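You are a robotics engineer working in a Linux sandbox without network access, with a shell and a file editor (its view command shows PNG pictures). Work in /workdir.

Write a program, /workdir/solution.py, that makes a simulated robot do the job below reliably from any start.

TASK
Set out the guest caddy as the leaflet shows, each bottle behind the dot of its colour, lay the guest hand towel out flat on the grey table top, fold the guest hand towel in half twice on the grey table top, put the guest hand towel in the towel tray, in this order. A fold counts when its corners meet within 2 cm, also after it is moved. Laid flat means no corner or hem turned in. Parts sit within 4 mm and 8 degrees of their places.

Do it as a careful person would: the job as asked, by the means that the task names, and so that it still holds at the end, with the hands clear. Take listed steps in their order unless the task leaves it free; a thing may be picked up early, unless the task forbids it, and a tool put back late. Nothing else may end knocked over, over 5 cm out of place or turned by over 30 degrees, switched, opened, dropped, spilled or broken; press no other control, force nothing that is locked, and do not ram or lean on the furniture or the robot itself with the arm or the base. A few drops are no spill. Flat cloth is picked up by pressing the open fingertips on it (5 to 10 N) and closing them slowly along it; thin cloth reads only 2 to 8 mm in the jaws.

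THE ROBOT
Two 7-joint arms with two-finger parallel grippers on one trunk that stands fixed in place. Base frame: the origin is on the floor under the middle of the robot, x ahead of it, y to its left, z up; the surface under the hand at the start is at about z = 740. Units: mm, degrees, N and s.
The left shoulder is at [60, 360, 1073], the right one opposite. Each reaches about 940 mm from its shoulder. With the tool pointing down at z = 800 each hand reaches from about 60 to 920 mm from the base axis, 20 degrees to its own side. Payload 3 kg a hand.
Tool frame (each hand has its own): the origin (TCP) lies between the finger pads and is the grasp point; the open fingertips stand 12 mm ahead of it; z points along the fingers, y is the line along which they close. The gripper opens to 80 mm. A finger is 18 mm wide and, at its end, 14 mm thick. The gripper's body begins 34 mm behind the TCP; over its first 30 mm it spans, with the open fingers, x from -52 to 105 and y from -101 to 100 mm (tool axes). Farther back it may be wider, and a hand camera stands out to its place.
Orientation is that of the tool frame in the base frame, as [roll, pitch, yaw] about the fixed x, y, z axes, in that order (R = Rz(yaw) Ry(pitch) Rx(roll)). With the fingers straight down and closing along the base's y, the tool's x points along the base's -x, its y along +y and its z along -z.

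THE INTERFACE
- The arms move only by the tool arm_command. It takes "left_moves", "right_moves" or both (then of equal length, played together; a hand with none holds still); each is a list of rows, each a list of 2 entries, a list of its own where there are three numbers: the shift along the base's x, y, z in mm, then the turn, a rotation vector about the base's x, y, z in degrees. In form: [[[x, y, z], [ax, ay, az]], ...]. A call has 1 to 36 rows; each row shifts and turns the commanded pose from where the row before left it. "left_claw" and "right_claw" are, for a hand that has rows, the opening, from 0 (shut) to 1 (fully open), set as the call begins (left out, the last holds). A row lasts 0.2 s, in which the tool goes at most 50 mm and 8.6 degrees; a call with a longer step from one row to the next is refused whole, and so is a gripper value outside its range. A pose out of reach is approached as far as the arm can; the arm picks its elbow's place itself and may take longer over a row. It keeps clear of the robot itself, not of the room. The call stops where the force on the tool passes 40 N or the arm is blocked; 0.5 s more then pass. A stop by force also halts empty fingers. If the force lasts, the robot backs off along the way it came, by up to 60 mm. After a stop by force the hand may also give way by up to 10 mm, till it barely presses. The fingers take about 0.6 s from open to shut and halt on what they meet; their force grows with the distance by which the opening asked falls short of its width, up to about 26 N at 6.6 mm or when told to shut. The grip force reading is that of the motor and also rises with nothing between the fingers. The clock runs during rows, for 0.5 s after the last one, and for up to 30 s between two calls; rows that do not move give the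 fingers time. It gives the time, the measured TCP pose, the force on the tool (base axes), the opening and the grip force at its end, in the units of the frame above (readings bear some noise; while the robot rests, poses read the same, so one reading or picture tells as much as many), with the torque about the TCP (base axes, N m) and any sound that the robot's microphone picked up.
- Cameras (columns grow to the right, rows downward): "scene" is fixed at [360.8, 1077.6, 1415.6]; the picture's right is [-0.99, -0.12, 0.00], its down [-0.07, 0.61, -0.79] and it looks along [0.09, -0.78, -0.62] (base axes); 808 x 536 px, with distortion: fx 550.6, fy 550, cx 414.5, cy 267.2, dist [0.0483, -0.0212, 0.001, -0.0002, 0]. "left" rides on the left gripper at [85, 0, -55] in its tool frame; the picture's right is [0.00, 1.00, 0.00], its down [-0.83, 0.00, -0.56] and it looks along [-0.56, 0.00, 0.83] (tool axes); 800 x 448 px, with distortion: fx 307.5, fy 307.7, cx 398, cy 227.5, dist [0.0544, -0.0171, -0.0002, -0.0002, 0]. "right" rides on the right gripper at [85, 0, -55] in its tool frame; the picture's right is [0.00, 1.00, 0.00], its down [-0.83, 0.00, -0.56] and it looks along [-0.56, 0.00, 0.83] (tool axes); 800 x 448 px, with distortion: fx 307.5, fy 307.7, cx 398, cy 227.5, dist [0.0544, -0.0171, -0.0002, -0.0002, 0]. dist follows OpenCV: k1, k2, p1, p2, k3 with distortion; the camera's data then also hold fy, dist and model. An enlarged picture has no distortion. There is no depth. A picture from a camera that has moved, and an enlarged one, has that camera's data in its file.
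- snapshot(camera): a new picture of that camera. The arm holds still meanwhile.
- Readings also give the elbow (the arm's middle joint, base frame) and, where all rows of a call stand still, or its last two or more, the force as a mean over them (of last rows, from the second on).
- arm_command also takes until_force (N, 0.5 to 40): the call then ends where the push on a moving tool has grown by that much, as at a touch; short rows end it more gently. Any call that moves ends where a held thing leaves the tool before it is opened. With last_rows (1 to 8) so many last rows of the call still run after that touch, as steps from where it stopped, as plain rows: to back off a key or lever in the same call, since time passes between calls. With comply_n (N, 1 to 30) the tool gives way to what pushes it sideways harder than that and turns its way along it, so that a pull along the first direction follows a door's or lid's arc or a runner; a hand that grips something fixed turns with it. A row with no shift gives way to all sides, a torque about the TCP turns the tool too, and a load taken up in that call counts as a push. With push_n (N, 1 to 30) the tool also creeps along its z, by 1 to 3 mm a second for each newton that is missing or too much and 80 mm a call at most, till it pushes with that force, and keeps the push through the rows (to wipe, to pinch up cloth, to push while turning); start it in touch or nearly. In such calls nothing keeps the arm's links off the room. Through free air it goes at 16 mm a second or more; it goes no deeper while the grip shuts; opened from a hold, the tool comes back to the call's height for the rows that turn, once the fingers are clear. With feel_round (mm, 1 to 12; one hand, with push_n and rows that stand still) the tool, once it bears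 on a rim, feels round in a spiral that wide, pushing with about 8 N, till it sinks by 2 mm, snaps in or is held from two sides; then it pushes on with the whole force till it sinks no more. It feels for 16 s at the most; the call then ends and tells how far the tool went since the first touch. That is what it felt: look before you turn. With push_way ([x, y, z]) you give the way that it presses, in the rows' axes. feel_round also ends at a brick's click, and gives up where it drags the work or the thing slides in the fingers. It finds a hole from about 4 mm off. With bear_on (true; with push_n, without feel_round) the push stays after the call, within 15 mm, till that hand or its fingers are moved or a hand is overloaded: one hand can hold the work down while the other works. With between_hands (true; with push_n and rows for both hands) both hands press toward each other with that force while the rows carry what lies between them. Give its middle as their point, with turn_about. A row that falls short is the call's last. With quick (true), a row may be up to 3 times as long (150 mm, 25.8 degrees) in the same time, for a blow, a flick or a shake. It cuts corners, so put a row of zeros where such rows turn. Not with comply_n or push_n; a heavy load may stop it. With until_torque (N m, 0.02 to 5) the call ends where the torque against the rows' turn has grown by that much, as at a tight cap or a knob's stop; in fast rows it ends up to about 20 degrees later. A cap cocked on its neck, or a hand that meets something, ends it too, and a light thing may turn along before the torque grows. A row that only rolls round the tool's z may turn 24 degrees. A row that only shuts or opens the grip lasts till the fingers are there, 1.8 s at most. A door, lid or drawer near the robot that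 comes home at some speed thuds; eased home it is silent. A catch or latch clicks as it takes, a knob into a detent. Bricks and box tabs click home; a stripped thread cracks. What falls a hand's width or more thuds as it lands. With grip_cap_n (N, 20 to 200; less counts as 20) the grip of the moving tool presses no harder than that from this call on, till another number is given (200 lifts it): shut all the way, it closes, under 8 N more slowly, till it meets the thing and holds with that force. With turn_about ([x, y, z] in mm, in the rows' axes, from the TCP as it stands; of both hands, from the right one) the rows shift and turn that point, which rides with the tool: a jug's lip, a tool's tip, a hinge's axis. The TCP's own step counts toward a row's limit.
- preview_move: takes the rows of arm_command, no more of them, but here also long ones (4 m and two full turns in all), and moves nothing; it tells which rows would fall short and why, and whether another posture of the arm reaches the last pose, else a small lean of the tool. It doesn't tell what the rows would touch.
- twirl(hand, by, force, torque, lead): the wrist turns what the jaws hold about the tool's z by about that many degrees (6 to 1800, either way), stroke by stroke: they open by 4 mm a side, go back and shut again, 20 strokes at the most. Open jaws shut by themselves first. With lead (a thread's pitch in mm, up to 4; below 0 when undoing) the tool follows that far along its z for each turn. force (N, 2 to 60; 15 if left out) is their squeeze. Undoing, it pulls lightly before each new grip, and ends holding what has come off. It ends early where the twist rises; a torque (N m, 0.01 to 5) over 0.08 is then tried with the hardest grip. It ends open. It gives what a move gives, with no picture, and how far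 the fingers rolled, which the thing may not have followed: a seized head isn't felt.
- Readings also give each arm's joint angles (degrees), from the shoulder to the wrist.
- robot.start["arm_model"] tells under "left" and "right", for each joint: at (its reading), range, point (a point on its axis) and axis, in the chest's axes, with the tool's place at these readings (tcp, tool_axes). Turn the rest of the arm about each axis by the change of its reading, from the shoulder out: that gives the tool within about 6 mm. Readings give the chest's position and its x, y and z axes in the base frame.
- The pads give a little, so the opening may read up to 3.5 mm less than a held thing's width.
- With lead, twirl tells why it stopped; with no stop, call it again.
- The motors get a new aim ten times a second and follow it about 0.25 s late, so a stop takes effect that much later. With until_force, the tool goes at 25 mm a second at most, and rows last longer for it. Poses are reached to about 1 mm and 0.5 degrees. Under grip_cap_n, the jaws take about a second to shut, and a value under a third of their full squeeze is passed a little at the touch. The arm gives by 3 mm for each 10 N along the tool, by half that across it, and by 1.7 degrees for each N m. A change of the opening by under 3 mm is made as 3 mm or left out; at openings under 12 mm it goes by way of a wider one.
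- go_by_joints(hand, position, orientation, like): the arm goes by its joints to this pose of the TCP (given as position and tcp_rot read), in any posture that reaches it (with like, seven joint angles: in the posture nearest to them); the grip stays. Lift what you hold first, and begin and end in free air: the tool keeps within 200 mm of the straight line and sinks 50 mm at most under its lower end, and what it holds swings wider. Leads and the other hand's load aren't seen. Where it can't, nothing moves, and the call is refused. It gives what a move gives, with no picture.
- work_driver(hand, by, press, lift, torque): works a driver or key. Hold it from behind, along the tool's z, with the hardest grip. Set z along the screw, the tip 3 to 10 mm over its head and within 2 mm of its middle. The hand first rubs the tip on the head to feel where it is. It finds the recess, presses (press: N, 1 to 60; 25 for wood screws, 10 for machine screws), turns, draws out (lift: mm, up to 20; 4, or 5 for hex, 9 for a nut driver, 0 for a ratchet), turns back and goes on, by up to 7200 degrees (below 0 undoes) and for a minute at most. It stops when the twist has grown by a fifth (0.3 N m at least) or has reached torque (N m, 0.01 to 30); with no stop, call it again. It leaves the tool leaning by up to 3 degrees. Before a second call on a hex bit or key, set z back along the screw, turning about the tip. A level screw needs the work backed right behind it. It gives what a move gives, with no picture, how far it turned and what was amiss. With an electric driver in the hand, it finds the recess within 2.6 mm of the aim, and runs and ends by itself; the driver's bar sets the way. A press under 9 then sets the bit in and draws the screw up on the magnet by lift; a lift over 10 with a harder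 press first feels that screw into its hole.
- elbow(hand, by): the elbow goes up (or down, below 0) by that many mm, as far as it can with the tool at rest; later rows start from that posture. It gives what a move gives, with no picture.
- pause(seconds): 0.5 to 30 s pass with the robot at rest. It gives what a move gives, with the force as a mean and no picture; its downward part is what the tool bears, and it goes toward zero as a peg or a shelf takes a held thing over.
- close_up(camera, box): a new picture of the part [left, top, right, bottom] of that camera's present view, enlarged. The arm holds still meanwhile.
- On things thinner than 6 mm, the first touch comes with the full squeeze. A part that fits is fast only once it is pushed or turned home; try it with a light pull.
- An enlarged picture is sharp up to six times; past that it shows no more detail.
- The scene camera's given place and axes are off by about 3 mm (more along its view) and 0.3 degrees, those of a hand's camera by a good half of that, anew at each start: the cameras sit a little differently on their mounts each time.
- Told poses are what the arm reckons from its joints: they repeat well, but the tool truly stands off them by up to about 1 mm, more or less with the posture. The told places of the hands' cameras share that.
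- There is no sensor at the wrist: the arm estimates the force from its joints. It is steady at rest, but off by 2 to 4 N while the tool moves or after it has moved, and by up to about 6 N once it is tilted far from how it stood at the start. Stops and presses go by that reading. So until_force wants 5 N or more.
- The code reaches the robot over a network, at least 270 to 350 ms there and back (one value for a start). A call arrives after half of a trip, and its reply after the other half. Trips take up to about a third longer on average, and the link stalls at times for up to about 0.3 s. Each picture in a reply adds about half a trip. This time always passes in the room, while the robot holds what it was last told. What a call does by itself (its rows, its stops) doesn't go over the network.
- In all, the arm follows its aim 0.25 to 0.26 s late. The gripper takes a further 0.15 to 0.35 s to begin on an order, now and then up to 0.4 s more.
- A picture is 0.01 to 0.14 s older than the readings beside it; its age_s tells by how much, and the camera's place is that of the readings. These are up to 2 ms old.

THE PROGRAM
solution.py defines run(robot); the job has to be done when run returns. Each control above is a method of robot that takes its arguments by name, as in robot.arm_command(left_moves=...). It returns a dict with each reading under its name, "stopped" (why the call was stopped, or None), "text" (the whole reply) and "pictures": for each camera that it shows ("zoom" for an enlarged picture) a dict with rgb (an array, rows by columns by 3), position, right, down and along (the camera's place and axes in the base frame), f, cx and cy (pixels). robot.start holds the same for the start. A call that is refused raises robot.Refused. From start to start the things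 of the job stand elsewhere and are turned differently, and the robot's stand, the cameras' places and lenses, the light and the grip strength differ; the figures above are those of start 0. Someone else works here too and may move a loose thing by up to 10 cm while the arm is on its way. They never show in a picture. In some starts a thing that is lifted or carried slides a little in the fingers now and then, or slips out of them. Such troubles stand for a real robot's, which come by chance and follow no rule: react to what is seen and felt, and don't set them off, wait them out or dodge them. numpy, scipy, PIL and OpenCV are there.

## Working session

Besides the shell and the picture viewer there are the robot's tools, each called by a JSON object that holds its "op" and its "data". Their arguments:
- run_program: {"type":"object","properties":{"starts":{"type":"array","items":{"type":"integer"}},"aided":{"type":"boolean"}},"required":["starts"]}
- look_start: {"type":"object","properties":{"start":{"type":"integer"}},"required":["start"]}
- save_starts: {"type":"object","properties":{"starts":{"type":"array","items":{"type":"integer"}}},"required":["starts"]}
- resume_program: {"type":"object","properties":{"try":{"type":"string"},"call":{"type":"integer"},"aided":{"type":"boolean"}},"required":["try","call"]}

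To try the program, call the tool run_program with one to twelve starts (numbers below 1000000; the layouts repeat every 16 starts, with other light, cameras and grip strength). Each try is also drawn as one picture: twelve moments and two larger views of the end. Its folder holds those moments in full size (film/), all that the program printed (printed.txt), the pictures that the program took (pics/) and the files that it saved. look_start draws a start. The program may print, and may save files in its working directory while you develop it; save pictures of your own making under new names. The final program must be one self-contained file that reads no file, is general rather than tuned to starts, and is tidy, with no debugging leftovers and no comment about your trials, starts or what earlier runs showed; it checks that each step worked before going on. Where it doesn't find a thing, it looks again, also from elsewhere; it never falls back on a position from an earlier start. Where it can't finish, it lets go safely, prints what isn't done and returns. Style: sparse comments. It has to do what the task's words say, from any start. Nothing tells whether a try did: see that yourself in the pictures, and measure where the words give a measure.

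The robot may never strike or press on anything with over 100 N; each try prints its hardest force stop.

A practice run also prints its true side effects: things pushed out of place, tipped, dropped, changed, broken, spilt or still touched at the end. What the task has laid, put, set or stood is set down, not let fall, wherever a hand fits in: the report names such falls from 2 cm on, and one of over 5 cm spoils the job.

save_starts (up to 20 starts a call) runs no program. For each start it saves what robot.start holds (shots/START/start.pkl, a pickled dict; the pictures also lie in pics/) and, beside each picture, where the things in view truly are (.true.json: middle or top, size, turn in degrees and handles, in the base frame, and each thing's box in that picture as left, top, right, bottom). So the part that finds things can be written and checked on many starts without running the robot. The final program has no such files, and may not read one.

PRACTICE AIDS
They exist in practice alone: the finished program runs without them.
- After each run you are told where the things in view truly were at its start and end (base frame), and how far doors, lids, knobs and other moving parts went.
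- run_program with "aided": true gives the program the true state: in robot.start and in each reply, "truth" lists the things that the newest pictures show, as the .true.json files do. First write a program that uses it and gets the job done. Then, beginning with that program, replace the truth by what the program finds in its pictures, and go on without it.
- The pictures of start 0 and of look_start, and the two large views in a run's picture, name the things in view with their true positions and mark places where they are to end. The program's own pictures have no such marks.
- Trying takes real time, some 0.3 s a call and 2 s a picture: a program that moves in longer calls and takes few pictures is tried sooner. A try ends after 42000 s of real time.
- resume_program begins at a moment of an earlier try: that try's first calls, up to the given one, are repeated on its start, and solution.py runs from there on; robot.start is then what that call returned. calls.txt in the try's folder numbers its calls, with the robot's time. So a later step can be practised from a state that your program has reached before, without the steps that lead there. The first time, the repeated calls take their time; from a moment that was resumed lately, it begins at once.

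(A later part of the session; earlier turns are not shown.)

```bash
cd /workdir; wc -l src/*.py dev/*.py; cat src/a_base.py
```

```text
   305 src/a_base.py
   313 src/b_sight.py
   171 src/c_things.py
   130 src/d_bench.py
   385 src/e_caddy.py
   124 src/f_outline.py
   546 src/g_towel.py
    97 dev/c1.py
    18 dev/c2.py
    41 dev/c3.py
    17 dev/c4.py
    16 dev/cam.py
    14 dev/cv.py
    13 dev/data.py
    37 dev/dbg.py
    22 dev/e1.py
    19 dev/e2.py
    38 dev/e3.py
    59 dev/e4.py
    54 dev/e5.py
    88 dev/e6.py
    33 dev/e7.py
    51 dev/e8.py
    58 dev/e9.py
    65 dev/fake.py
    43 dev/faketowel.py
    17 dev/iv.py
    12 dev/iv2.py
     8 dev/iv3.py
    30 dev/layouts.py
    50 dev/lib0.py
    89 dev/lib1.py
   101 dev/lib2.py
    12 dev/map.py
    10 dev/mont.py
    16 dev/p21.py
    39 dev/r0.py
    15 dev/r1.py
    19 dev/r2.py
     4 dev/sig.py
    15 dev/sites.py
    20 dev/snap.py
    20 dev/sp.py
    24 dev/t1.py
    35 dev/t10.py
    57 dev/t2.py
    36 dev/t3.py
    22 dev/t4.py
    17 dev/t5.py
    22 dev/t6.py
    17 dev/t7.py
    16 dev/t8.py
    10 dev/t9.py
    18 dev/top.py
    12 dev/tr.py
    22 dev/trayt.py
    26 dev/tv.py
    75 dev/tw.py
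    17 dev/vz.py
    54 dev/w0.py
    46 dev/w1.py
    38 dev/w2.py
    51 dev/w3.py
    43 dev/w4.py
    69 dev/w5.py
     6 dev/w5t.py
  3967 total
"""Sets out the guest caddy, then lays out, folds and puts away the guest hand towel.

A pose is [x, y, z, yaw, lean x, lean y]: the tool points down, is turned by yaw (at 0 its camera
is on the robot's side), and its fingers then lean toward (lean x, lean y) by that many degrees.
"""
import copy
import itertools
import math
from collections import namedtuple

import cv2
import numpy as np
from scipy.spatial import cKDTree
from scipy.spatial.transform import Rotation

TABLE = 740.0
HANDS = ("left", "right")
SIDE = {"left": 1, "right": -1}
OTHER = {"left": "right", "right": "left"}
SHOULDER = {"left": np.array([60.0, 360, 1073]), "right": np.array([60.0, -360, 1073])}
CAMERA_AT = np.array([85.0, 0, -55])
FINGERTIP = 12.0
DOWNWARD = np.diag([-1.0, 1, -1])
STILL = [[0, 0, 0], [0, 0, 0]]
norm = np.linalg.norm


class GiveUp(Exception):
    """A step can't be finished."""


# ---------------------------------------------------------------- geometry

def vec(*parts):
    return np.hstack(parts).astype(float)


def unit(v):
    return v / np.maximum(norm(v, axis=-1, keepdims=True), 1e-9)


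def heading(v):
    return math.degrees(math.atan2(v[1], v[0]))


def way(angle):
    angle = np.radians(angle)
    return np.stack([np.cos(angle), np.sin(angle)], -1)


def left_of(v):
    return np.stack([-v[..., 1], v[..., 0]], -1)


def wrap(angle, middle=0.0, span=360.0):
    return (angle - middle + span / 2) % span - span / 2 + middle


def turn(x=0.0, y=0.0, z=0.0):
    return cv2.Rodrigues(np.radians(vec(x, y, z)))[0]


def rigid(rotation, origin):
    frame = np.eye(4)
    frame[:3, :3], frame[:3, 3] = rotation, origin
    return frame


def upright(xy, z=TABLE, yaw=0.0):
    return rigid(turn(z=yaw), vec(xy[:2], z))


def stands(frame):
    return frame[2, 2] > 0.7


def carry(frame, points):
    return np.asarray(points) @ frame[:3, :3].T + frame[:3, 3]


def at_height(xy, z):
    xy = np.asarray(xy, float)
    return np.concatenate([xy, np.full(xy.shape[:-1] + (1,), float(z))], -1)


def axes(pose):
    return turn(pose[5], -pose[4]) @ turn(z=pose[3]) @ DOWNWARD


def frame_of(pose):
    return rigid(axes(pose), pose[:3])


def azimuth(hand, xy):
    return heading(xy[:2] - SHOULDER[hand][:2])


def easy_yaw(hand, xy, yaw, span=360.0):
    """The equivalent yaw nearest to the middle of the last joint's range."""
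    return wrap(yaw, azimuth(hand, xy) - 45 * SIDE[hand], span)


def pose_of(hand, frame):
    z = frame[:3, 2]
    lean = unit(z[:2]) * math.degrees(math.atan2(norm(z[:2]), -z[2]))
    yaw = heading((turn(lean[1], -lean[0]).T @ frame[:3, :3] @ DOWNWARD)[:, 0])
    return vec(frame[:3, 3], easy_yaw(hand, frame[:3, 3], yaw), lean)


def moved(pose, xy=(0, 0), z=0.0):
    return pose + vec(xy, z, 0, 0, 0)


def tips_at(xy, z, yaw=0.0, lean=(0, 0)):
    pose = vec(xy, z, yaw, lean)
    pose[:3] -= FINGERTIP * axes(pose)[:, 2]
    return pose


def stretch(hand, pose):
    """Distance from the shoulder to the wrist."""
    z = axes(pose)[:, 2]
    d = SHOULDER[hand] - (pose[:3] - 207 * z)
    along = d @ z
    return math.hypot(along, math.sqrt(max(d @ d - along ** 2, 0)) - 88)


def strain(hand, pose):
    """0 for an easy pose, more toward the arm's limits, infinite beyond them."""
    length = stretch(hand, pose)
    twist = abs(pose[3] - azimuth(hand, pose) + 45 * SIDE[hand])
    if not 222 < length < 686 or twist > 155:
        return math.inf
    return 0.5 * max(0, 270 - length, length - 640) + 0.3 * max(0, twist - 110)


# ---------------------------------------------------------------- obstacles

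class Block:
    """An upright prism on the table: a rectangle, grown by a radius."""

    def __init__(self, middle, top, half=(0, 0), yaw=0.0, radius=0.0):
        self.middle, self.top, self.half, self.radius = vec(middle[:2]), top, vec(half), radius
        self.axes = turn(z=yaw)[:2, :2]

    def beside(self, xy):
        q = np.abs((xy - self.middle) @ self.axes) - self.half
        return norm(np.maximum(q, 0), axis=-1) + np.minimum(q.max(-1), 0) - self.radius

    def distance(self, points, far=40.0):
        points = points[points[:, 2] < self.top + far]
        if not len(points):
            return far
        side, above = self.beside(points[:, :2]), points[:, 2] - self.top
        outside = np.hypot(np.maximum(side, 0), np.maximum(above, 0))
        return (outside + np.minimum(np.maximum(side, above), 0)).min()


class Heap(Block):
    """Discs round these spots."""

    def __init__(self, spots, top, radius):
        super().__init__((0, 0), top, radius=radius)
        self.spots = cKDTree(spots)

    def beside(self, xy):
        return self.spots.query(xy)[0] - self.radius


def lattice(*spans, step=14.0):
    lines = [np.linspace(a, b, math.ceil(abs(b - a) / step) + 1) for a, b in spans]
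    return np.stack(np.meshgrid(*lines, indexing="ij"), -1).reshape(-1, len(spans))


PALM = np.vstack([
    lattice((-20, 20), (-101, 101), (-34, -34)),
    lattice((-24, 24), (-101, 101), (-60, -60), step=24),
    lattice((-32, 32), (-101, 101), (-95, -95), step=32),
    lattice((-52, -28), (-35, 35), (-85, -45), step=24),
    lattice((45, 106), (-21, 21), (-80, -40), step=21),
    *[at_height(r * way(np.arange(0, 360, 30)), z) for r, z in ((50, -105), (55, -150), (62, -200), (62, -250))],
])


def fingers(gap):
    one = np.vstack([lattice((-9, 9), (gap / 2, gap / 2 + thick), (z, z), step=9)
                     for z, thick in ((12, 14), (-5, 15), (-18, 21), (-30, 26))])
    return np.vstack([one, one * (1, -1, 1)])


def crowding(pose, gap, blocks, gripped=(), room=12.0):
    """0 where the hand has room, more as it nears things, infinite where it would touch."""
    frame = frame_of(pose)
    palm, tips = carry(frame, PALM), carry(frame, fingers(gap))
    if palm[:, 2].min() < TABLE + 4 or tips[:, 2].min() < TABLE + 0.5:
        return math.inf
    whole = np.vstack([palm, tips])
    gaps = np.array([b.distance(whole) for b in blocks] + [b.distance(palm) + 6 for b in gripped] + [room])
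    return math.inf if gaps.min() < 0.5 else float(np.sum(np.maximum(room - gaps, 0) ** 2) * 40 / room ** 2)


# ---------------------------------------------------------------- arms

class Arms:
    def __init__(self, robot):
        self.robot, self.now = robot, robot.start

    def frame(self, hand):
        rotation = Rotation.from_euler("xyz", self.now[hand + "_tcp_rot"], degrees=True)
        return rigid(rotation.as_matrix(), self.now[hand + "_position"])

    def pose(self, hand):
        return pose_of(hand, self.frame(hand))

    def gap(self, hand):
        return self.now[hand + "_finger_gap"]

    def rows(self, paths, step, swing):
        """Rows that take each hand through its list of poses, all hands in time."""
        paths = {hand: [self.pose(hand), *path] for hand, path in paths.items()}
        rows = {hand: [] for hand in paths}
        for legs in zip(*[zip(path, path[1:]) for path in paths.values()]):
            count = max(math.ceil(max(norm((b - a)[:3]) / step, (abs(b[3] - a[3]) + norm((b - a)[4:])) / swing, 1))
                        for a, b in legs)
            for hand, (a, b) in zip(paths, legs):
                poses = np.linspace(a, b, count + 1)
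                for p, q in zip(poses, poses[1:]):
                    spin = Rotation.from_matrix(axes(q) @ axes(p).T).as_rotvec(degrees=True)
                    rows[hand].append([(q - p)[:3].tolist(), spin.tolist()])
        return rows

    def command(self, rows, gap=None, **options):
        for hand, moves in rows.items():
            options[hand + "_moves"] = moves
            if gap is not None:
                options[hand + "_claw"] = min(gap, 80) / 80
        self.now = self.robot.arm_command(**options)
        return not self.now["stopped"]

    def hold(self, hands, rows=1, gap=None, **options):
        return self.command({hand: [STILL] * rows for hand in hands}, gap, **options)

    def follow(self, paths, step=48.0, gap=None, **options):
        """True if the hands went all the way."""
        rows = self.rows(paths, step, 8.4)
        for i in range(0, max(map(len, rows.values())), 36):
            if not self.command({hand: moves[i:i + 36] for hand, moves in rows.items()}, gap, **options):
                return False
        if self.lag(paths) > 2.5 and not options:
            self.hold(paths)
        return self.lag(paths) < 8

    def lag(self, paths):
        return max(norm((self.pose(hand) - path[-1])[:3]) for hand, path in paths.items())

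    def move(self, hand, *poses, **options):
        return self.follow({hand: poses}, **options)

    def settle(self, hand, pose):
        for _ in range(3):
            error = self.pose(hand) - pose
            if norm(error[:3]) < 0.4 and norm(error[3:]) < 0.4:
                break
            self.move(hand, pose, pose)

    def route(self, hand, start, goal, height):
        """Up, round the shoulder at no less than that height, and down."""
        first, last = start.copy(), goal.copy()
        first[2], last[2] = max(start[2], height), max(goal[2], height)
        shoulder = SHOULDER[hand][:2]
        path = []
        for share in np.linspace(0, 1, math.ceil(norm((last - first)[:2]) / 140) + 1)[1:]:
            pose = first + share * (last - first)
            radius = np.interp(share, (0, 1), [norm(p[:2] - shoulder) for p in (first, last)])
            angle = np.interp(share, (0, 1), [azimuth(hand, p) for p in (first, last)])
            pose[:2] = shoulder + radius * way(angle)
            path.append(pose)
        return [first] * bool(first[2] > start[2] + 1) + path + [goal] * bool(last[2] > goal[2] or not path)

    def travel(self, hand, goal, height=890.0, **options):
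        if self.move(hand, *self.route(hand, self.pose(hand), goal, height), **options):
            return True
        return not self.now["stopped"] and min(self.pose(hand)[2], goal[2]) >= height and self.by_joints(hand, goal)

    def by_joints(self, hand, goal, **options):
        turns = Rotation.from_matrix(axes(goal)).as_euler("xyz", degrees=True)
        try:
            self.now = self.robot.go_by_joints(hand=hand, position=goal[:3].tolist(), orientation=turns.tolist(), **options)
        except self.robot.Refused:
            return False
        return self.lag({hand: [goal]}) < 8

    def routes(self, goals, height):
        paths = {hand: self.route(hand, self.pose(hand), goal, height) for hand, goal in goals.items()}
        return {hand: path + path[-1:] * (max(map(len, paths.values())) - len(path)) for hand, path in paths.items()}

    def can_follow(self, paths):
        rows = self.rows(paths, 400, 60)
        try:
            reply = self.robot.preview_move(**{hand + "_moves": moves for hand, moves in rows.items()})
        except self.robot.Refused:
            return False
        return "every row is in reach" in reply["text"]
```

```bash
cd /workdir; cat src/g_towel.py
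```

```text
# ---------------------------------------------------------------- holding cloth

# The inner finger pins the cloth so deep from its edge. The outer one, so high over the table, pushes the edge up
# against it. What ends up in the jaws falls flat again when they open.
Pinch = namedtuple("Pinch", "layers depth gap clearance from_side in_jaws")
SINGLE, DOUBLE, PACKET = Pinch(1, 34, 41, 1.0, 14, 35), Pinch(2, 46, 52, 0.3, 20, 44), Pinch(4, 56, 63, -0.5, 0, 44)
FIRST = SINGLE
PRESSED_LAYER, ARM_GIVE = 3.6, 1.8
AHEAD = vec(1, 0)


def together(*steps):
    return {hand: [step[hand] for step in steps] for hand in steps[0]}


def raised(poses, z):
    return {hand: moved(pose, z=z) for hand, pose in poses.items()}


def tips_of(pose):
    return carry(frame_of(pose), (0, 0, FINGERTIP))


def wrist_gap(poses):
    wrists, tips = (np.subtract(*[carry(frame_of(pose), (0, 0, z)) for pose in poses.values()]) for z in (-207, 0))
    return min(norm(wrists) - 30 * abs(tips[0]) / norm(tips), norm(tips) + 110)


def elbow_room(poses):
    """0 where two hands have room beside each other, infinite where they would meet."""
    gap = wrist_gap(poses) if len(poses) > 1 else math.inf
    return max(0, 256 - gap) if gap > 205 else math.inf


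def eased(poses, line=None):
    """The same fingertips, with the hands leaning as far as their reach needs: along the line, if one is given."""
    choices = []
    for hand, pose in poses.items():
        tips, best = tips_of(pose), []
        sideways = left_of(way(pose[3]))
        for toward in (sideways, way(azimuth(hand, tips))) if line is None else (line,):
            options = [(angle, tips_at(tips[:2], tips[2], pose[3], pose[4:] + angle * toward)) for angle in range(-68, 69, 4)]
            best.append(min(((min(strain(hand, p), 100 + abs(stretch(hand, p) - 450)) + 0.35 * abs(angle), p)
                             for angle, p in options), key=cost_of))
        choices.append(best)
    options = [(sum(cost for cost, _ in choice), dict(zip(poses, (pose for _, pose in choice))))
               for choice in itertools.product(*choices)]
    return min(options, key=lambda option: option[0] + min(elbow_room(option[1]), 200))[1]


def cost_of(option):
    return option[0]


def deeper(pinch, misses):
    more = min(4 * misses, 8, 80 - pinch.gap)
    return pinch._replace(depth=pinch.depth + more, gap=pinch.gap + more, in_jaws=pinch.in_jaws + 0.7 * more)


def facing(corners):
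    """For each hand, the way along the hem toward the other."""
    return {hand: unit(corners[OTHER[hand]] - corners[hand]) for hand in corners}


def across(corners, toward):
    normal = left_of(facing(corners)["left"])
    return normal * np.sign(normal @ toward)


def midway(corners):
    return np.mean(list(corners.values()), 0)


def on_hem(hand, spot, along, inward, z, pitch=0.0, roll=0.0):
    """Fingers astride a line along the hem, with the camera outward."""
    return tips_at(spot, z, easy_yaw(hand, spot, heading(along)), pitch * along + roll * inward)


def slope_of(pinch):
    return (PRESSED_LAYER * pinch.layers - pinch.clearance) / (pinch.gap + 14)


def pinching(hand, corner, along, inward, pinch, pitch):
    spot = corner + pinch.from_side * along + (pinch.depth - pinch.gap / 2) * inward
    z = TABLE + 0.3 + PRESSED_LAYER * pinch.layers - slope_of(pinch) * pinch.gap / 2 + 0.157 * abs(pitch)
    return on_hem(hand, spot, along, inward, z, pitch, math.degrees(slope_of(pinch)))


def inward_of(pose):
    closing = left_of(way(pose[3]))
    return closing * np.sign(closing @ pose[4:])


def respaced(corners, span):
    """Corners so far apart; of two that lie one behind the other, the far one stays."""
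    along, excess = facing(corners), norm(np.subtract(*corners.values())) - span
    return {hand: corner + along[hand] * excess * (1 + along[hand][0]) / 2 for hand, corner in corners.items()}


def abreast(hands, half, middle, z, onward=AHEAD):
    """Poses that hold a hem so high, square to the way onward."""
    return eased({hand: tips_at(middle + half * SIDE[hand] * left_of(onward), TABLE + z, heading(onward) - 90 * SIDE[hand])
                  for hand in hands})


def swing(start, goal):
    """Steps from one hold to another in which the hands turn round their middle, and rise early."""
    ends = [{hand: tips_of(pose) for hand, pose in poses.items()} for poses in (start, goal)]
    steps = []
    for share in (0.25, 0.5, 0.75):
        step, middle = {}, np.average([midway(end) for end in ends], 0, (1 - share, share))
        for hand in start:
            first, last = (end[hand][:2] - midway(end)[:2] for end in ends)
            angle = heading(last) + (1 - share) * wrap(heading(first) - heading(last))
            xy = middle[:2] + np.interp(share, (0, 1), (norm(first), norm(last))) * way(angle)
            z = np.interp(math.sqrt(share), (0, 1), [end[hand][2] for end in ends])
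            step[hand] = tips_at(xy, z, np.interp(share, (0, 1), (start[hand][3], goal[hand][3])))
        steps.append(eased(step))
    return steps + [goal]


def trailing(hands, half, origin, onward, length):
    """Steps from where the towel hangs free to where its held hem lies at the origin, and the rest onward from it."""
    path = [(length + 44, length + 14)] * 5 + [(length + 4, length - 16), (0.815 * length, 0.85 * length),
                                                (0.45 * length, 0.44 * length), (60, 48), (SINGLE.in_jaws, 10)]
    return [abreast(hands, half, origin + far * onward, z, onward) for far, z in path]


def level_quad(near, depth):
    return near + np.array([(depth, -0.5), (depth, 0.5), (0, 0.5), (0, -0.5)]) * (1, WIDTH)


# ---------------------------------------------------------------- the towel

Stroke = namedtuple("Stroke", "cost starts targets pitches picks drops")
SHAPES = ((LENGTH, WIDTH, 16), (207, WIDTH, 24), (207, 153, 24))
# In the second fold the upper layer takes the shorter way round, so the first one sets it aside by half the gain.
SET_ASIDE = 4.0, 14.0


class Towel:
    def __init__(self, bench):
        self.bench, self.arms, self.eyes = bench, bench.arms, bench.eyes
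        self.where = bench.caddy[:2, 3] + (-70, 380)
        self.near = self.far = self.sideways = None
        self.misses = self.slides = 0
        self.hint = [], 0
        self.from_corner, self.drop, self.away = 50, 28, 0

    # ---- seeing

    def look(self, layers=1):
        """The whole outline, from above."""
        best = None
        for distance, shift in ((560, 0), (560, 0), (620, 0), (620, 250), (620, -250)):
            view = self.bench.look_at(self.where + (-15, shift), distance - 50 * layers)
            self.bench.spot_tray([view])
            outline = Outline(view, layers)
            if outline.area:
                best, self.where = outline, outline.middle
                if outline.seen.mean() > (0.995 if distance < 600 else 0.9):
                    break
        if best is None:
            raise GiveUp("the towel isn't found")
        return best

    def sight(self, corners, outward, layers, within):
        """Each hand's camera finds its corner anew; None if one doesn't."""
        along, found = facing(corners), {}
        for hand, corner in corners.items():
            outline = Outline(self.eyes.look(hand), layers)
            found[hand] = outline.square_corner(corner, heading(outward - along[hand]), within)
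        return None if any(corner is None for corner in found.values()) else found

    # ---- planning

    def stroke(self, starts, targets, pinch, blocks):
        """The best lean of each hand along the hem for taking these corners to those."""
        onward, rated = unit(midway(targets) - midway(starts)), {}
        for hand in HANDS:
            along, ahead, rated[hand] = facing(starts)[hand], facing(targets)[hand], []
            for pitch in range(-30, 31, 6):
                poses = [pinching(hand, starts[hand], along, across(starts, onward), pinch, pitch),
                         on_hem(hand, targets[hand] + pinch.from_side * ahead - pinch.in_jaws * onward, ahead, onward,
                                TABLE + 6 + 12 * pinch.layers, pitch)]
                cost = sum(strain(hand, pose) for pose in poses) + 0.3 * abs(pitch) + 0.4 * max(0, 24 * along[0] - pitch) * (along[0] > 0.7)
                if cost < math.inf:
                    rated[hand].append((cost + sum(crowding(moved(pose, z=2), pinch.gap, blocks) for pose in poses), pitch, *poses))
        options = [Stroke(math.inf, starts, targets, None, None, None)]
        for pair in itertools.product(*rated.values()):
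            costs, pitches, picks, drops = (dict(zip(HANDS, values)) for values in zip(*pair))
            options.append(Stroke(sum(costs.values()) + elbow_room(picks), starts, targets, pitches, picks, drops))
        return min(options, key=cost_of)

    def first_strokes(self, quad, far, blocks):
        targets = {hand: far + (0, WIDTH / 2 * SIDE[hand]) for hand in HANDS}
        return [self.stroke({"left": quad[2], "right": quad[3]}, targets, SINGLE, blocks)]

    def second_strokes(self, quad, sideways, blocks):
        order = (0, 1) if sideways > 0 else (1, 0)
        return sorted((self.stroke(*({far: quad[a], OTHER[far]: quad[3 - a]} for a in order), DOUBLE, blocks)
                       for far in HANDS), key=cost_of)

    def choose_site(self):
        """Where the near hem is to lie when the towel is spread, where the far one when it is folded,
        and toward which side the second fold goes."""
        blocks, edge, rated = self.bench.blocks(), self.bench.edge, []
        area = lattice((0, LENGTH), (-WIDTH / 2, WIDTH / 2), step=12)
        area = area[np.abs((area - (LENGTH / 2, 0)) / (LENGTH, WIDTH)).max(1) > 0.49]
        for near in lattice((edge + 12, edge + 132), self.bench.caddy[1, 3] + (270, 550), step=8):
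            clear = min(block.beside(area + near).min() for block in blocks)
            folded = min(norm(near + (9, 135 * SIDE[hand]) - SHOULDER[hand][:2]) for hand in HANDS)
            far = max(norm(near + (LENGTH, 135 * SIDE[hand]) - SHOULDER[hand][:2]) for hand in HANDS)
            rated.append((max(0, 40 - clear) ** 2 / 12 + max(0, edge + 34 - near[0]) ** 2 / 8
                          + max(0, 325 - folded) ** 2 / 25 + max(0, far - 790) ** 2 / 400, near))
        for _, self.near in sorted(rated, key=cost_of)[:40]:
            if self.first_strokes(level_quad(self.near, LENGTH), self.near + (280, 0), blocks)[0].cost < math.inf:
                break
        rated = []
        for shift in lattice((200, 320), (-40, 40), step=40):
            far = self.near + shift
            clear = min(block.beside(area * (0.6, 1) + far - (227, 0)).min() for block in blocks)
            cost = (self.first_strokes(level_quad(self.near, LENGTH), far, blocks)[0].cost + max(0, 45 - clear) ** 2 / 12
                    + 0.3 * abs(shift[1]) + 0.03 * abs(far[0] - 580))
            rated += [(cost + self.second_strokes(level_quad(far - (207, 0), 207), sideways, blocks)[0].cost - 4 * sideways,
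                       far, sideways) for sideways in (1, -1)]
        _, self.far, self.sideways = min(rated, key=cost_of)

    def grips(self, hand, corner, sense, pinch, blocks):
        """(cost, pose) for the ways to pinch the hem that leaves a corner anticlockwise (1) or clockwise (-1)."""
        along = way(heading(corner.inward) - sense * corner.angle / 2)
        at = corner.at + along * np.clip(pinch.depth / math.tan(math.radians(min(corner.angle, 90))), 0, 16)
        found = []
        for pitch in range(-36, 37, 6):
            pose = pinching(hand, at, along, sense * left_of(along), pinch, pitch)
            cost = strain(hand, pose) + 0.3 * abs(pitch) if tips_of(pose)[0] > self.bench.edge + 8 else math.inf
            if cost < math.inf and (crowded := crowding(moved(pose, z=2), pinch.gap, blocks)) < 15:
                found.append((cost + crowded, pose))
        return found

    def hem_grips(self, first, second, pinch):
        """Poses of both hands for pinching the ends of a hem, the best first, then some with more room between them."""
        blocks, found = self.bench.blocks(), []
        for hand in HANDS:
            turning = abs(wrap(heading((first.at - second.at) * SIDE[hand]) - 90))
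            pairs = itertools.product(self.grips(hand, first, 1, pinch, blocks), self.grips(OTHER[hand], second, -1, pinch, blocks))
            options = [(a + b + elbow_room({hand: p, OTHER[hand]: q}) + turning / 4, {hand: p, OTHER[hand]: q})
                       for (a, p), (b, q) in pairs if turning < 135]
            while options:
                found.append(min(options, key=cost_of))
                options = [option for option in options if wrist_gap(option[1]) > wrist_gap(found[-1][1]) + 35]
        return [poses for cost, poses in sorted(found, key=cost_of)[:5] if cost < 170]

    def plain_grip(self, outline, wanted):
        """A pose for pinching a pleat out of the cloth, well inside the outline and near the wanted spot."""
        blocks, rated = self.bench.blocks(), []
        spots = lattice(*zip(outline.points.min(0), outline.points.max(0)), step=15)
        spots = sorted(spots, key=lambda spot: norm(spot - wanted) - 4 * min(outline.inside(spot), 40))
        tray = Block(self.bench.tray[:3, 3], TABLE + 35, (131, 96), heading(self.bench.tray[:, 0]))
        for rank, spot in enumerate(spots[:60]):
            in_tray = tray.beside(spot) < -40
            for hand, yaw in itertools.product(HANDS, (0, 45, 90, 135)):
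                pose = tips_at(spot, TABLE + 6 + 32 * in_tray, easy_yaw(hand, spot, yaw, 180))
                pose = eased({hand: pose}, way(yaw))[hand]
                cost = strain(hand, pose) + 0.3 * norm(pose[4:]) + rank if spot[0] > self.bench.edge + 45 else math.inf
                if cost < math.inf:
                    rated.append((cost + crowding(pose, 60, blocks), {hand: pose}))
            if rated and min(rated, key=cost_of)[0] < rank + 15:
                break
        return next((poses for cost, poses in sorted(rated, key=cost_of)[:6] if cost < math.inf and self.hover(poses)), None)

    # ---- handling

    def hover(self, poses, *later):
        """Brings the hands over these poses, if they can go on from there through the later ones."""
        for aside in (set(HANDS) - set(poses), HANDS):
            for hand in aside:
                self.bench.park(hand)
            paths = self.arms.routes(eased(raised(poses, 95)), self.bench.headroom())
            if self.arms.can_follow({hand: paths[hand] + [step[hand] for step in (poses, *later)] for hand in poses}):
                return self.arms.follow(paths, gap=80)
        return False

    def pinch(self, poses, pinch):
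        arms, near = self.arms, raised(poses, 3 + 2.4 * pinch.layers)
        arms.follow(together(eased(raised(poses, 65)), *[raised(poses, 42)] * 3), gap=pinch.gap)
        arms.follow(together(near), 8, until_force=9)
        if all(arms.pose(hand)[2] < near[hand][2] + 8 for hand in poses):
            arms.follow(together(*[raised(poses, -ARM_GIVE)] * 2), 0.8 + 0.4 * pinch.layers, grip_cap_n=20)
            self.squeeze({hand: inward_of(pose) for hand, pose in poses.items()}, pinch)
        self.misses = 0 if self.holds(poses) else self.misses + 1
        return not self.misses or self.release(poses, pinch.gap)

    def squeeze(self, inward, pinch):
        """Closes by steps, while the hands follow so that the inner fingers stay where they are."""
        gaps = (pinch.gap, 0.72 * pinch.gap, 0.46 * pinch.gap, 0)
        for wide, narrow, sink in zip(gaps, gaps[1:], (slope_of(pinch), slope_of(pinch) / 2, 0)):
            shift = (wide - max(narrow, 3 * pinch.layers)) / 4
            self.arms.command({hand: [[(shift * vec(way, -sink)).tolist(), [0, 0, 0]]] * 2 + [STILL]
                               for hand, way in inward.items()}, narrow)
        self.arms.command({hand: [[[0, 0, 5], [0, 0, 0]]] + [STILL] * 2 for hand in inward}, 0)

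    def pleat(self, poses):
        """Feels down onto the cloth and pinches it."""
        self.arms.hold(poses, gap=60)
        self.arms.follow({hand: [np.append(pose[:2], [TABLE + 8, *pose[3:]])] for hand, pose in poses.items()}, 5, until_force=6)
        self.arms.hold(poses, 4, push_n=7)
        self.arms.hold(poses, 6, gap=0, push_n=7, grip_cap_n=20)
        return self.holds(poses) or self.release(poses)

    def holds(self, hands):
        return all(1.2 < self.arms.gap(hand) < 27 for hand in hands)

    def held(self, hands):
        return {hand: self.arms.pose(hand) for hand in hands}

    def carry(self, *steps, step=25):
        paths = together(*steps)
        self.arms.follow(paths, step)
        return not self.arms.now["stopped"] and self.arms.lag(paths) < 25 and self.holds(paths)

    def release(self, hands, gap=50, shift=(0, 0)):
        rows = [STILL] + [[[*map(float, vec(shift) / 3), 0], [0, 0, 0]]] * 3
        self.arms.command(dict.fromkeys(hands, rows), max(gap, *(self.arms.gap(hand) + 8 for hand in hands)))
        poses = self.held(hands)
        self.arms.follow(together(raised(poses, 25), eased(raised(poses, 100))), 20)
        return False

    def diagonal(self, hand):
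        onward = unit(vec(LENGTH, 200))
        return trailing([hand], 0, self.near + (15, -100), onward, 440)

    def put_down(self):
        """After a slip, whatever is still held is trailed down toward the robot."""
        hands = [hand for hand in HANDS if self.holds([hand])]
        if hands and self.arms.pose(hands[0])[2] > TABLE + 70:
            hand = hands[0]
            self.bench.park(OTHER[hand])
            self.carry(*[step for step in self.diagonal(hand)[4:] if step[hand][2] < self.arms.pose(hand)[2] + 30])
        self.where = self.near + (180, 0)
        return self.release(hands[:1] or HANDS)

    def draw_taut(self, half):
        """Parts the hands till the hem between them pulls; gives half their distance."""
        self.arms.follow(together(abreast(HANDS, 190, self.near + (150, 0), 280)), 2, until_force=6)
        return max(half, np.subtract(*[tips_of(self.arms.pose(hand)) for hand in HANDS])[1] / 2 - 2)

    def ways_down(self, half):
        """A long hem is laid along one side of the site."""
        if half > 155:
            for side in (1, -1) if self.near[1] > -60 else (-1, 1):
                yield trailing(HANDS, half - 4, self.near + (LENGTH / 2, side * WIDTH / 2), vec(0, -side), WIDTH)
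        yield trailing(HANDS, min(half, 150), self.near, AHEAD, LENGTH)

    def lay(self, poses):
        """Lifts the pinched towel till it hangs, and trails it down onto the site."""
        lifted = eased(raised(poses, 50))
        half = np.clip(norm(np.subtract(*map(tips_of, poses.values()))) / 2 - 8, 110, 122)
        if not self.carry(lifted, *swing(lifted, abreast(HANDS, half, self.near + (150, 0), 280)), step=35):
            return self.put_down()
        for steps in self.ways_down(self.draw_taut(half)):
            up = swing(self.held(HANDS), steps[0])
            if self.arms.can_follow(together(*up, *steps[5:])):
                break
        if not (self.carry(*up, step=35) and self.carry(*steps[1:])):
            return self.put_down()
        self.hint = [tips_of(pose)[:2] for pose in steps[-1].values()], 2
        self.where = self.near + (LENGTH / 2, 0)
        return self.release(HANDS)

    def shake_out(self, outline):
        """Lets the towel hang from one pleat, and trails it down."""
        poses = self.plain_grip(outline, outline.points[np.argmax(outline.points @ (1, self.sideways))])
        if not poses:
            raise GiveUp("the towel is out of reach")
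        if self.pleat(poses):
            (hand, pose), = self.held(poses).items()
            lifted, steps = eased({hand: moved(pose, z=250)}), self.diagonal(hand)
            if not (self.carry(lifted, *swing(lifted, steps[0]), step=35) and self.carry(*steps[1:])):
                return self.put_down()
            self.where = self.near + (180, 0)
            self.release(poses)

    def drag(self, outline, spot, shift):
        """Draws the cloth near the spot over the table."""
        poses = self.plain_grip(outline, spot)
        if poses and self.pleat(poses):
            lifted = raised(self.held(poses), 12)
            self.carry(lifted, eased({hand: moved(pose, shift) for hand, pose in lifted.items()}), step=15)
            self.release(poses, 70)
        return poses is not None

    def draw_in(self, outline, first, second):
        """Draws a hem that can't be pinched to where both hands have room at it."""
        blocks, ends, shifts = self.bench.blocks(), np.array([first.at, second.at]), lattice((-160, 160), (-160, 160), step=20)
        places, body = ends + shifts[:, None], outline.points[::10] + shifts[:, None] / 2
        room, clear = (np.min([block.beside(points) for block in blocks], (0, 2)) for points in (places, body))
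        outside = places - places.clip((max(self.bench.edge + 50, 385), -270), (700, 270))
        shift = shifts[np.argmin(norm(shifts, axis=1) + 3 * norm(outside, axis=2).sum(1)
                                 + 4 * (70 - room).clip(0) + 4 * (10 - clear).clip(0))]
        self.hint = ends + shift, -2.5
        spot = ends.mean(0) + 65 * left_of(unit(second.at - first.at))
        return norm(shift) > 0 and self.drag(outline, spot, shift + 30 * unit(shift))

    def spread(self, outline):
        """One round toward a flat towel: it is laid by the likeliest hem."""
        (spots, weight), self.hint = self.hint, ([], 0)

        def doubt(hem):
            return hem[0] + weight * all(any(norm(end.at - spot) < 60 for spot in spots) for end in hem[1:])

        pinch, hems = deeper(SINGLE, self.misses), sorted(outline.hems(), key=doubt)[:8]
        if any(outline.is_rectangle(*shape) or outline.is_rectangle(*shape[1::-1], shape[2]) for shape in SHAPES[1:]):
            hems = []
        for hem in hems:
            if doubt(hem) > doubt(hems[0]) + (0.7 if outline.area < 0.55 else 2.5) and self.slides < 2:
                self.slides += 1
                if self.draw_in(outline, *hems[0][1:]):
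                    return
            for poses in self.hem_grips(*hem[1:], pinch):
                if self.misses < 4 and self.hover(poses):
                    self.slides, self.hint = 0, ([end.at for end in hem[1:]], -1 * (self.misses < 2))
                    return self.pinch(poses, pinch) and self.lay(poses)
        self.misses = self.slides = 0
        self.shake_out(outline)

    def take_hem(self, stroke, pinch):
        """Looks at two corners again from above them, and pinches them; gives the distance between them."""
        inward = across(stroke.starts, midway(stroke.targets) - midway(stroke.starts))
        corners = self.sight(stroke.starts, -inward, pinch.layers, 30)
        if not corners:
            return None
        poses = {hand: pinching(hand, corners[hand], facing(corners)[hand], inward, pinch, stroke.pitches[hand]) for hand in HANDS}
        if not self.pinch(poses, pinch):
            return None
        if min(map(self.arms.gap, HANDS)) < 2.4 * pinch.layers:
            self.misses += 1
            return self.release(HANDS, pinch.gap)
        return norm(np.subtract(*corners.values()))

    def fold(self, strokes, pinch, length, aim):
        """Carries a hem over onto the opposite one, to end off its outermost corners by the aim; in the first fold the
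        whole towel is drawn along to the far end of the site. Gives how far apart the corners end, None if nothing changed."""
        pinch = deeper(pinch, self.misses)
        stroke = next((s for s in strokes if s.cost < math.inf and self.hover(s.picks, s.drops)), None)
        span = stroke and self.take_hem(stroke, pinch)
        if not span:
            return None
        targets = stroke.targets
        onward = across(targets, midway(targets) - midway(stroke.starts))
        flap, low = length / 2 - pinch.in_jaws, TABLE + 6 + 12 * pinch.layers

        def over(back, z):
            corners, along = aim(targets, span), facing(targets)
            poses = {hand: on_hem(hand, corners[hand] + pinch.from_side * along[hand] - back * onward, along[hand],
                                  onward, z, stroke.pitches[hand]) for hand in HANDS}
            return eased(poses, onward) if z > low + 30 else poses

        def arc(along, up):
            return over(length / 2 - along * flap, low + up * flap)

        peel = [{hand: moved(pose, 15 * onward, 40) for hand, pose in self.held(HANDS).items()}]
        peel += [over(back, TABLE + z) for back, z in ((271, 195), (211, 234), (178, 175))] if pinch.layers == 1 else [
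            arc(-0.55, 0.65), arc(-0.05, 0.92)]
        for steps, within in ((peel, 70), (None, 25)):
            if not self.carry(*(steps or (arc(0.4, 0.8), arc(0.64, 0.5), arc(0.82, 0.25)))):
                return self.put_down() or math.inf
            targets = self.sight(targets, onward, pinch.layers, within) or targets
            onward = across(targets, onward)
        if not self.carry(arc(0.95, 0.06), arc(1, 0), arc(1, 0), step=15):
            return self.put_down() or math.inf
        self.release(HANDS, pinch.gap + 6)
        self.where = midway(targets) - length / 4 * onward
        return self.scatter(targets, onward, stroke.pitches, 2 * pinch.layers)

    def gauge(self, hand, target, normals, layers):
        """Along the two normals: how far the top layer's corner, and how far the outermost, lie beyond the target."""
        view = self.eyes.look(hand)
        top = top_corner(view, target, normals, layers)
        outer = Outline(view, layers).square_corner(target, heading(normals.sum(0)), 50)
        return None if top is None or outer is None else (normals @ (top - target), normals @ (outer - target))

    def scatter(self, targets, onward, pitches, layers):
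        """How far apart the corners lie that a fold has brought together."""
        along = facing(targets)
        hands, worst = [hand for hand in HANDS if along[hand][0] < 0.7], 0.0
        for hand in set(HANDS) - set(hands):
            self.bench.park(hand)
        self.arms.follow(together(eased({hand: on_hem(hand, targets[hand] + 22 * along[hand] + 55 * onward, along[hand], onward,
                                                      TABLE + 135, pitches[hand]) for hand in hands})), gap=80)
        for hand in hands:
            seen = self.gauge(hand, targets[hand], np.array([onward, -along[hand]]), layers)
            if seen is None:
                return math.inf
            lowest = (-SET_ASIDE[0] * (layers > 2), -1)
            worst = max(worst, norm(np.ptp([*seen, lowest], axis=0)))
        return worst

    def first_fold(self, quad):
        def aim(targets, span):
            lead = "left" if self.sideways > 0 else "right"
            along, slack = facing(targets)[OTHER[lead]], norm(np.subtract(*targets.values())) - span + 2
            return {lead: targets[lead] + min(SET_ASIDE[0], SET_ASIDE[1] - slack) * along,
                    OTHER[lead]: targets[OTHER[lead]] + SET_ASIDE[1] * along}

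        return self.fold(self.first_strokes(quad, self.far, self.bench.blocks()), FIRST, LENGTH, aim)

    def second_fold(self, quad):
        def aim(targets, span):
            return respaced(targets, span - 2)

        return self.fold(self.second_strokes(quad, self.sideways, self.bench.blocks()), DOUBLE, WIDTH, aim)

    def ways_to_stow(self, quad, middle, axis, floor):
        """(cost, pinch, steps): the short hems are pinched beside the corners, lifted till the packet hangs, and trailed down."""
        along, length, blocks = unit(quad[1] - quad[0]), SHAPES[2][0], self.bench.blocks()
        inward, hanging, end = left_of(along), length - PACKET.in_jaws, length / 2 - PACKET.in_jaws
        aside = self.sideways * (norm(quad[1] - quad[0]) / 2 - self.from_corner)
        spot = quad[:2].mean(0) + aside * along
        for hand, sense, onward in itertools.product(HANDS, (1, -1), (axis, -axis)):
            picks = [pinching(hand, spot, sense * along, inward, PACKET, pitch) for pitch in range(-18, 19, 6)]
            cost, pick = min(((strain(hand, pose) + abs(pose[4:] @ along) + crowding(moved(pose, z=3), PACKET.gap, blocks), pose)
                              for pose in picks), key=cost_of)
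            yaw = easy_yaw(hand, middle, pick[3] + heading(onward) - heading(-inward))
            steps = [eased({hand: moved(pick, (back * hanging + 25) * inward, up * hanging + 35)})
                     for back, up in ((0.03, 0), (0.2, 0.5), (0.4, 1.2))]
            steps += [eased({hand: tips_at(middle + aside * left_of(onward) + (end - back * hanging) * onward,
                                           floor + self.drop + up * hanging, yaw)}, onward)
                      for back, up in ((1.05, 1.25), (1.03, 0.88), (0.82, 0.65), (0.42, 0.3), (0.18, 0.08), (0, 0))]
            cost += sum(strain(hand, step[hand]) + 0.2 * norm(step[hand][4:]) for step in steps[3:]) / 3 + 0.05 * abs(yaw - pick[3])
            yield cost + norm(steps[-1][hand][4:]), {hand: pick}, steps

    def stow(self, quad, middle, axis, floor):
        ways = sorted(self.ways_to_stow(quad, middle, axis, floor), key=cost_of)
        poses, steps = next((way[1:] for way in ways if way[0] < math.inf and self.hover(way[1], *way[2])), (None, None))
        if not poses or not self.pinch(poses, PACKET):
            return None
        if not (self.carry(*steps[:4]) and self.arms.hold(poses, 3) and self.carry(*steps[4:])):
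            return self.put_down()
        (pose,) = self.held(poses).values()
        outward = left_of(way(pose[3]))
        self.release(poses, 80, self.away * outward * np.sign(outward @ (pose[:2] - middle)))
        self.where = middle
        return True
```

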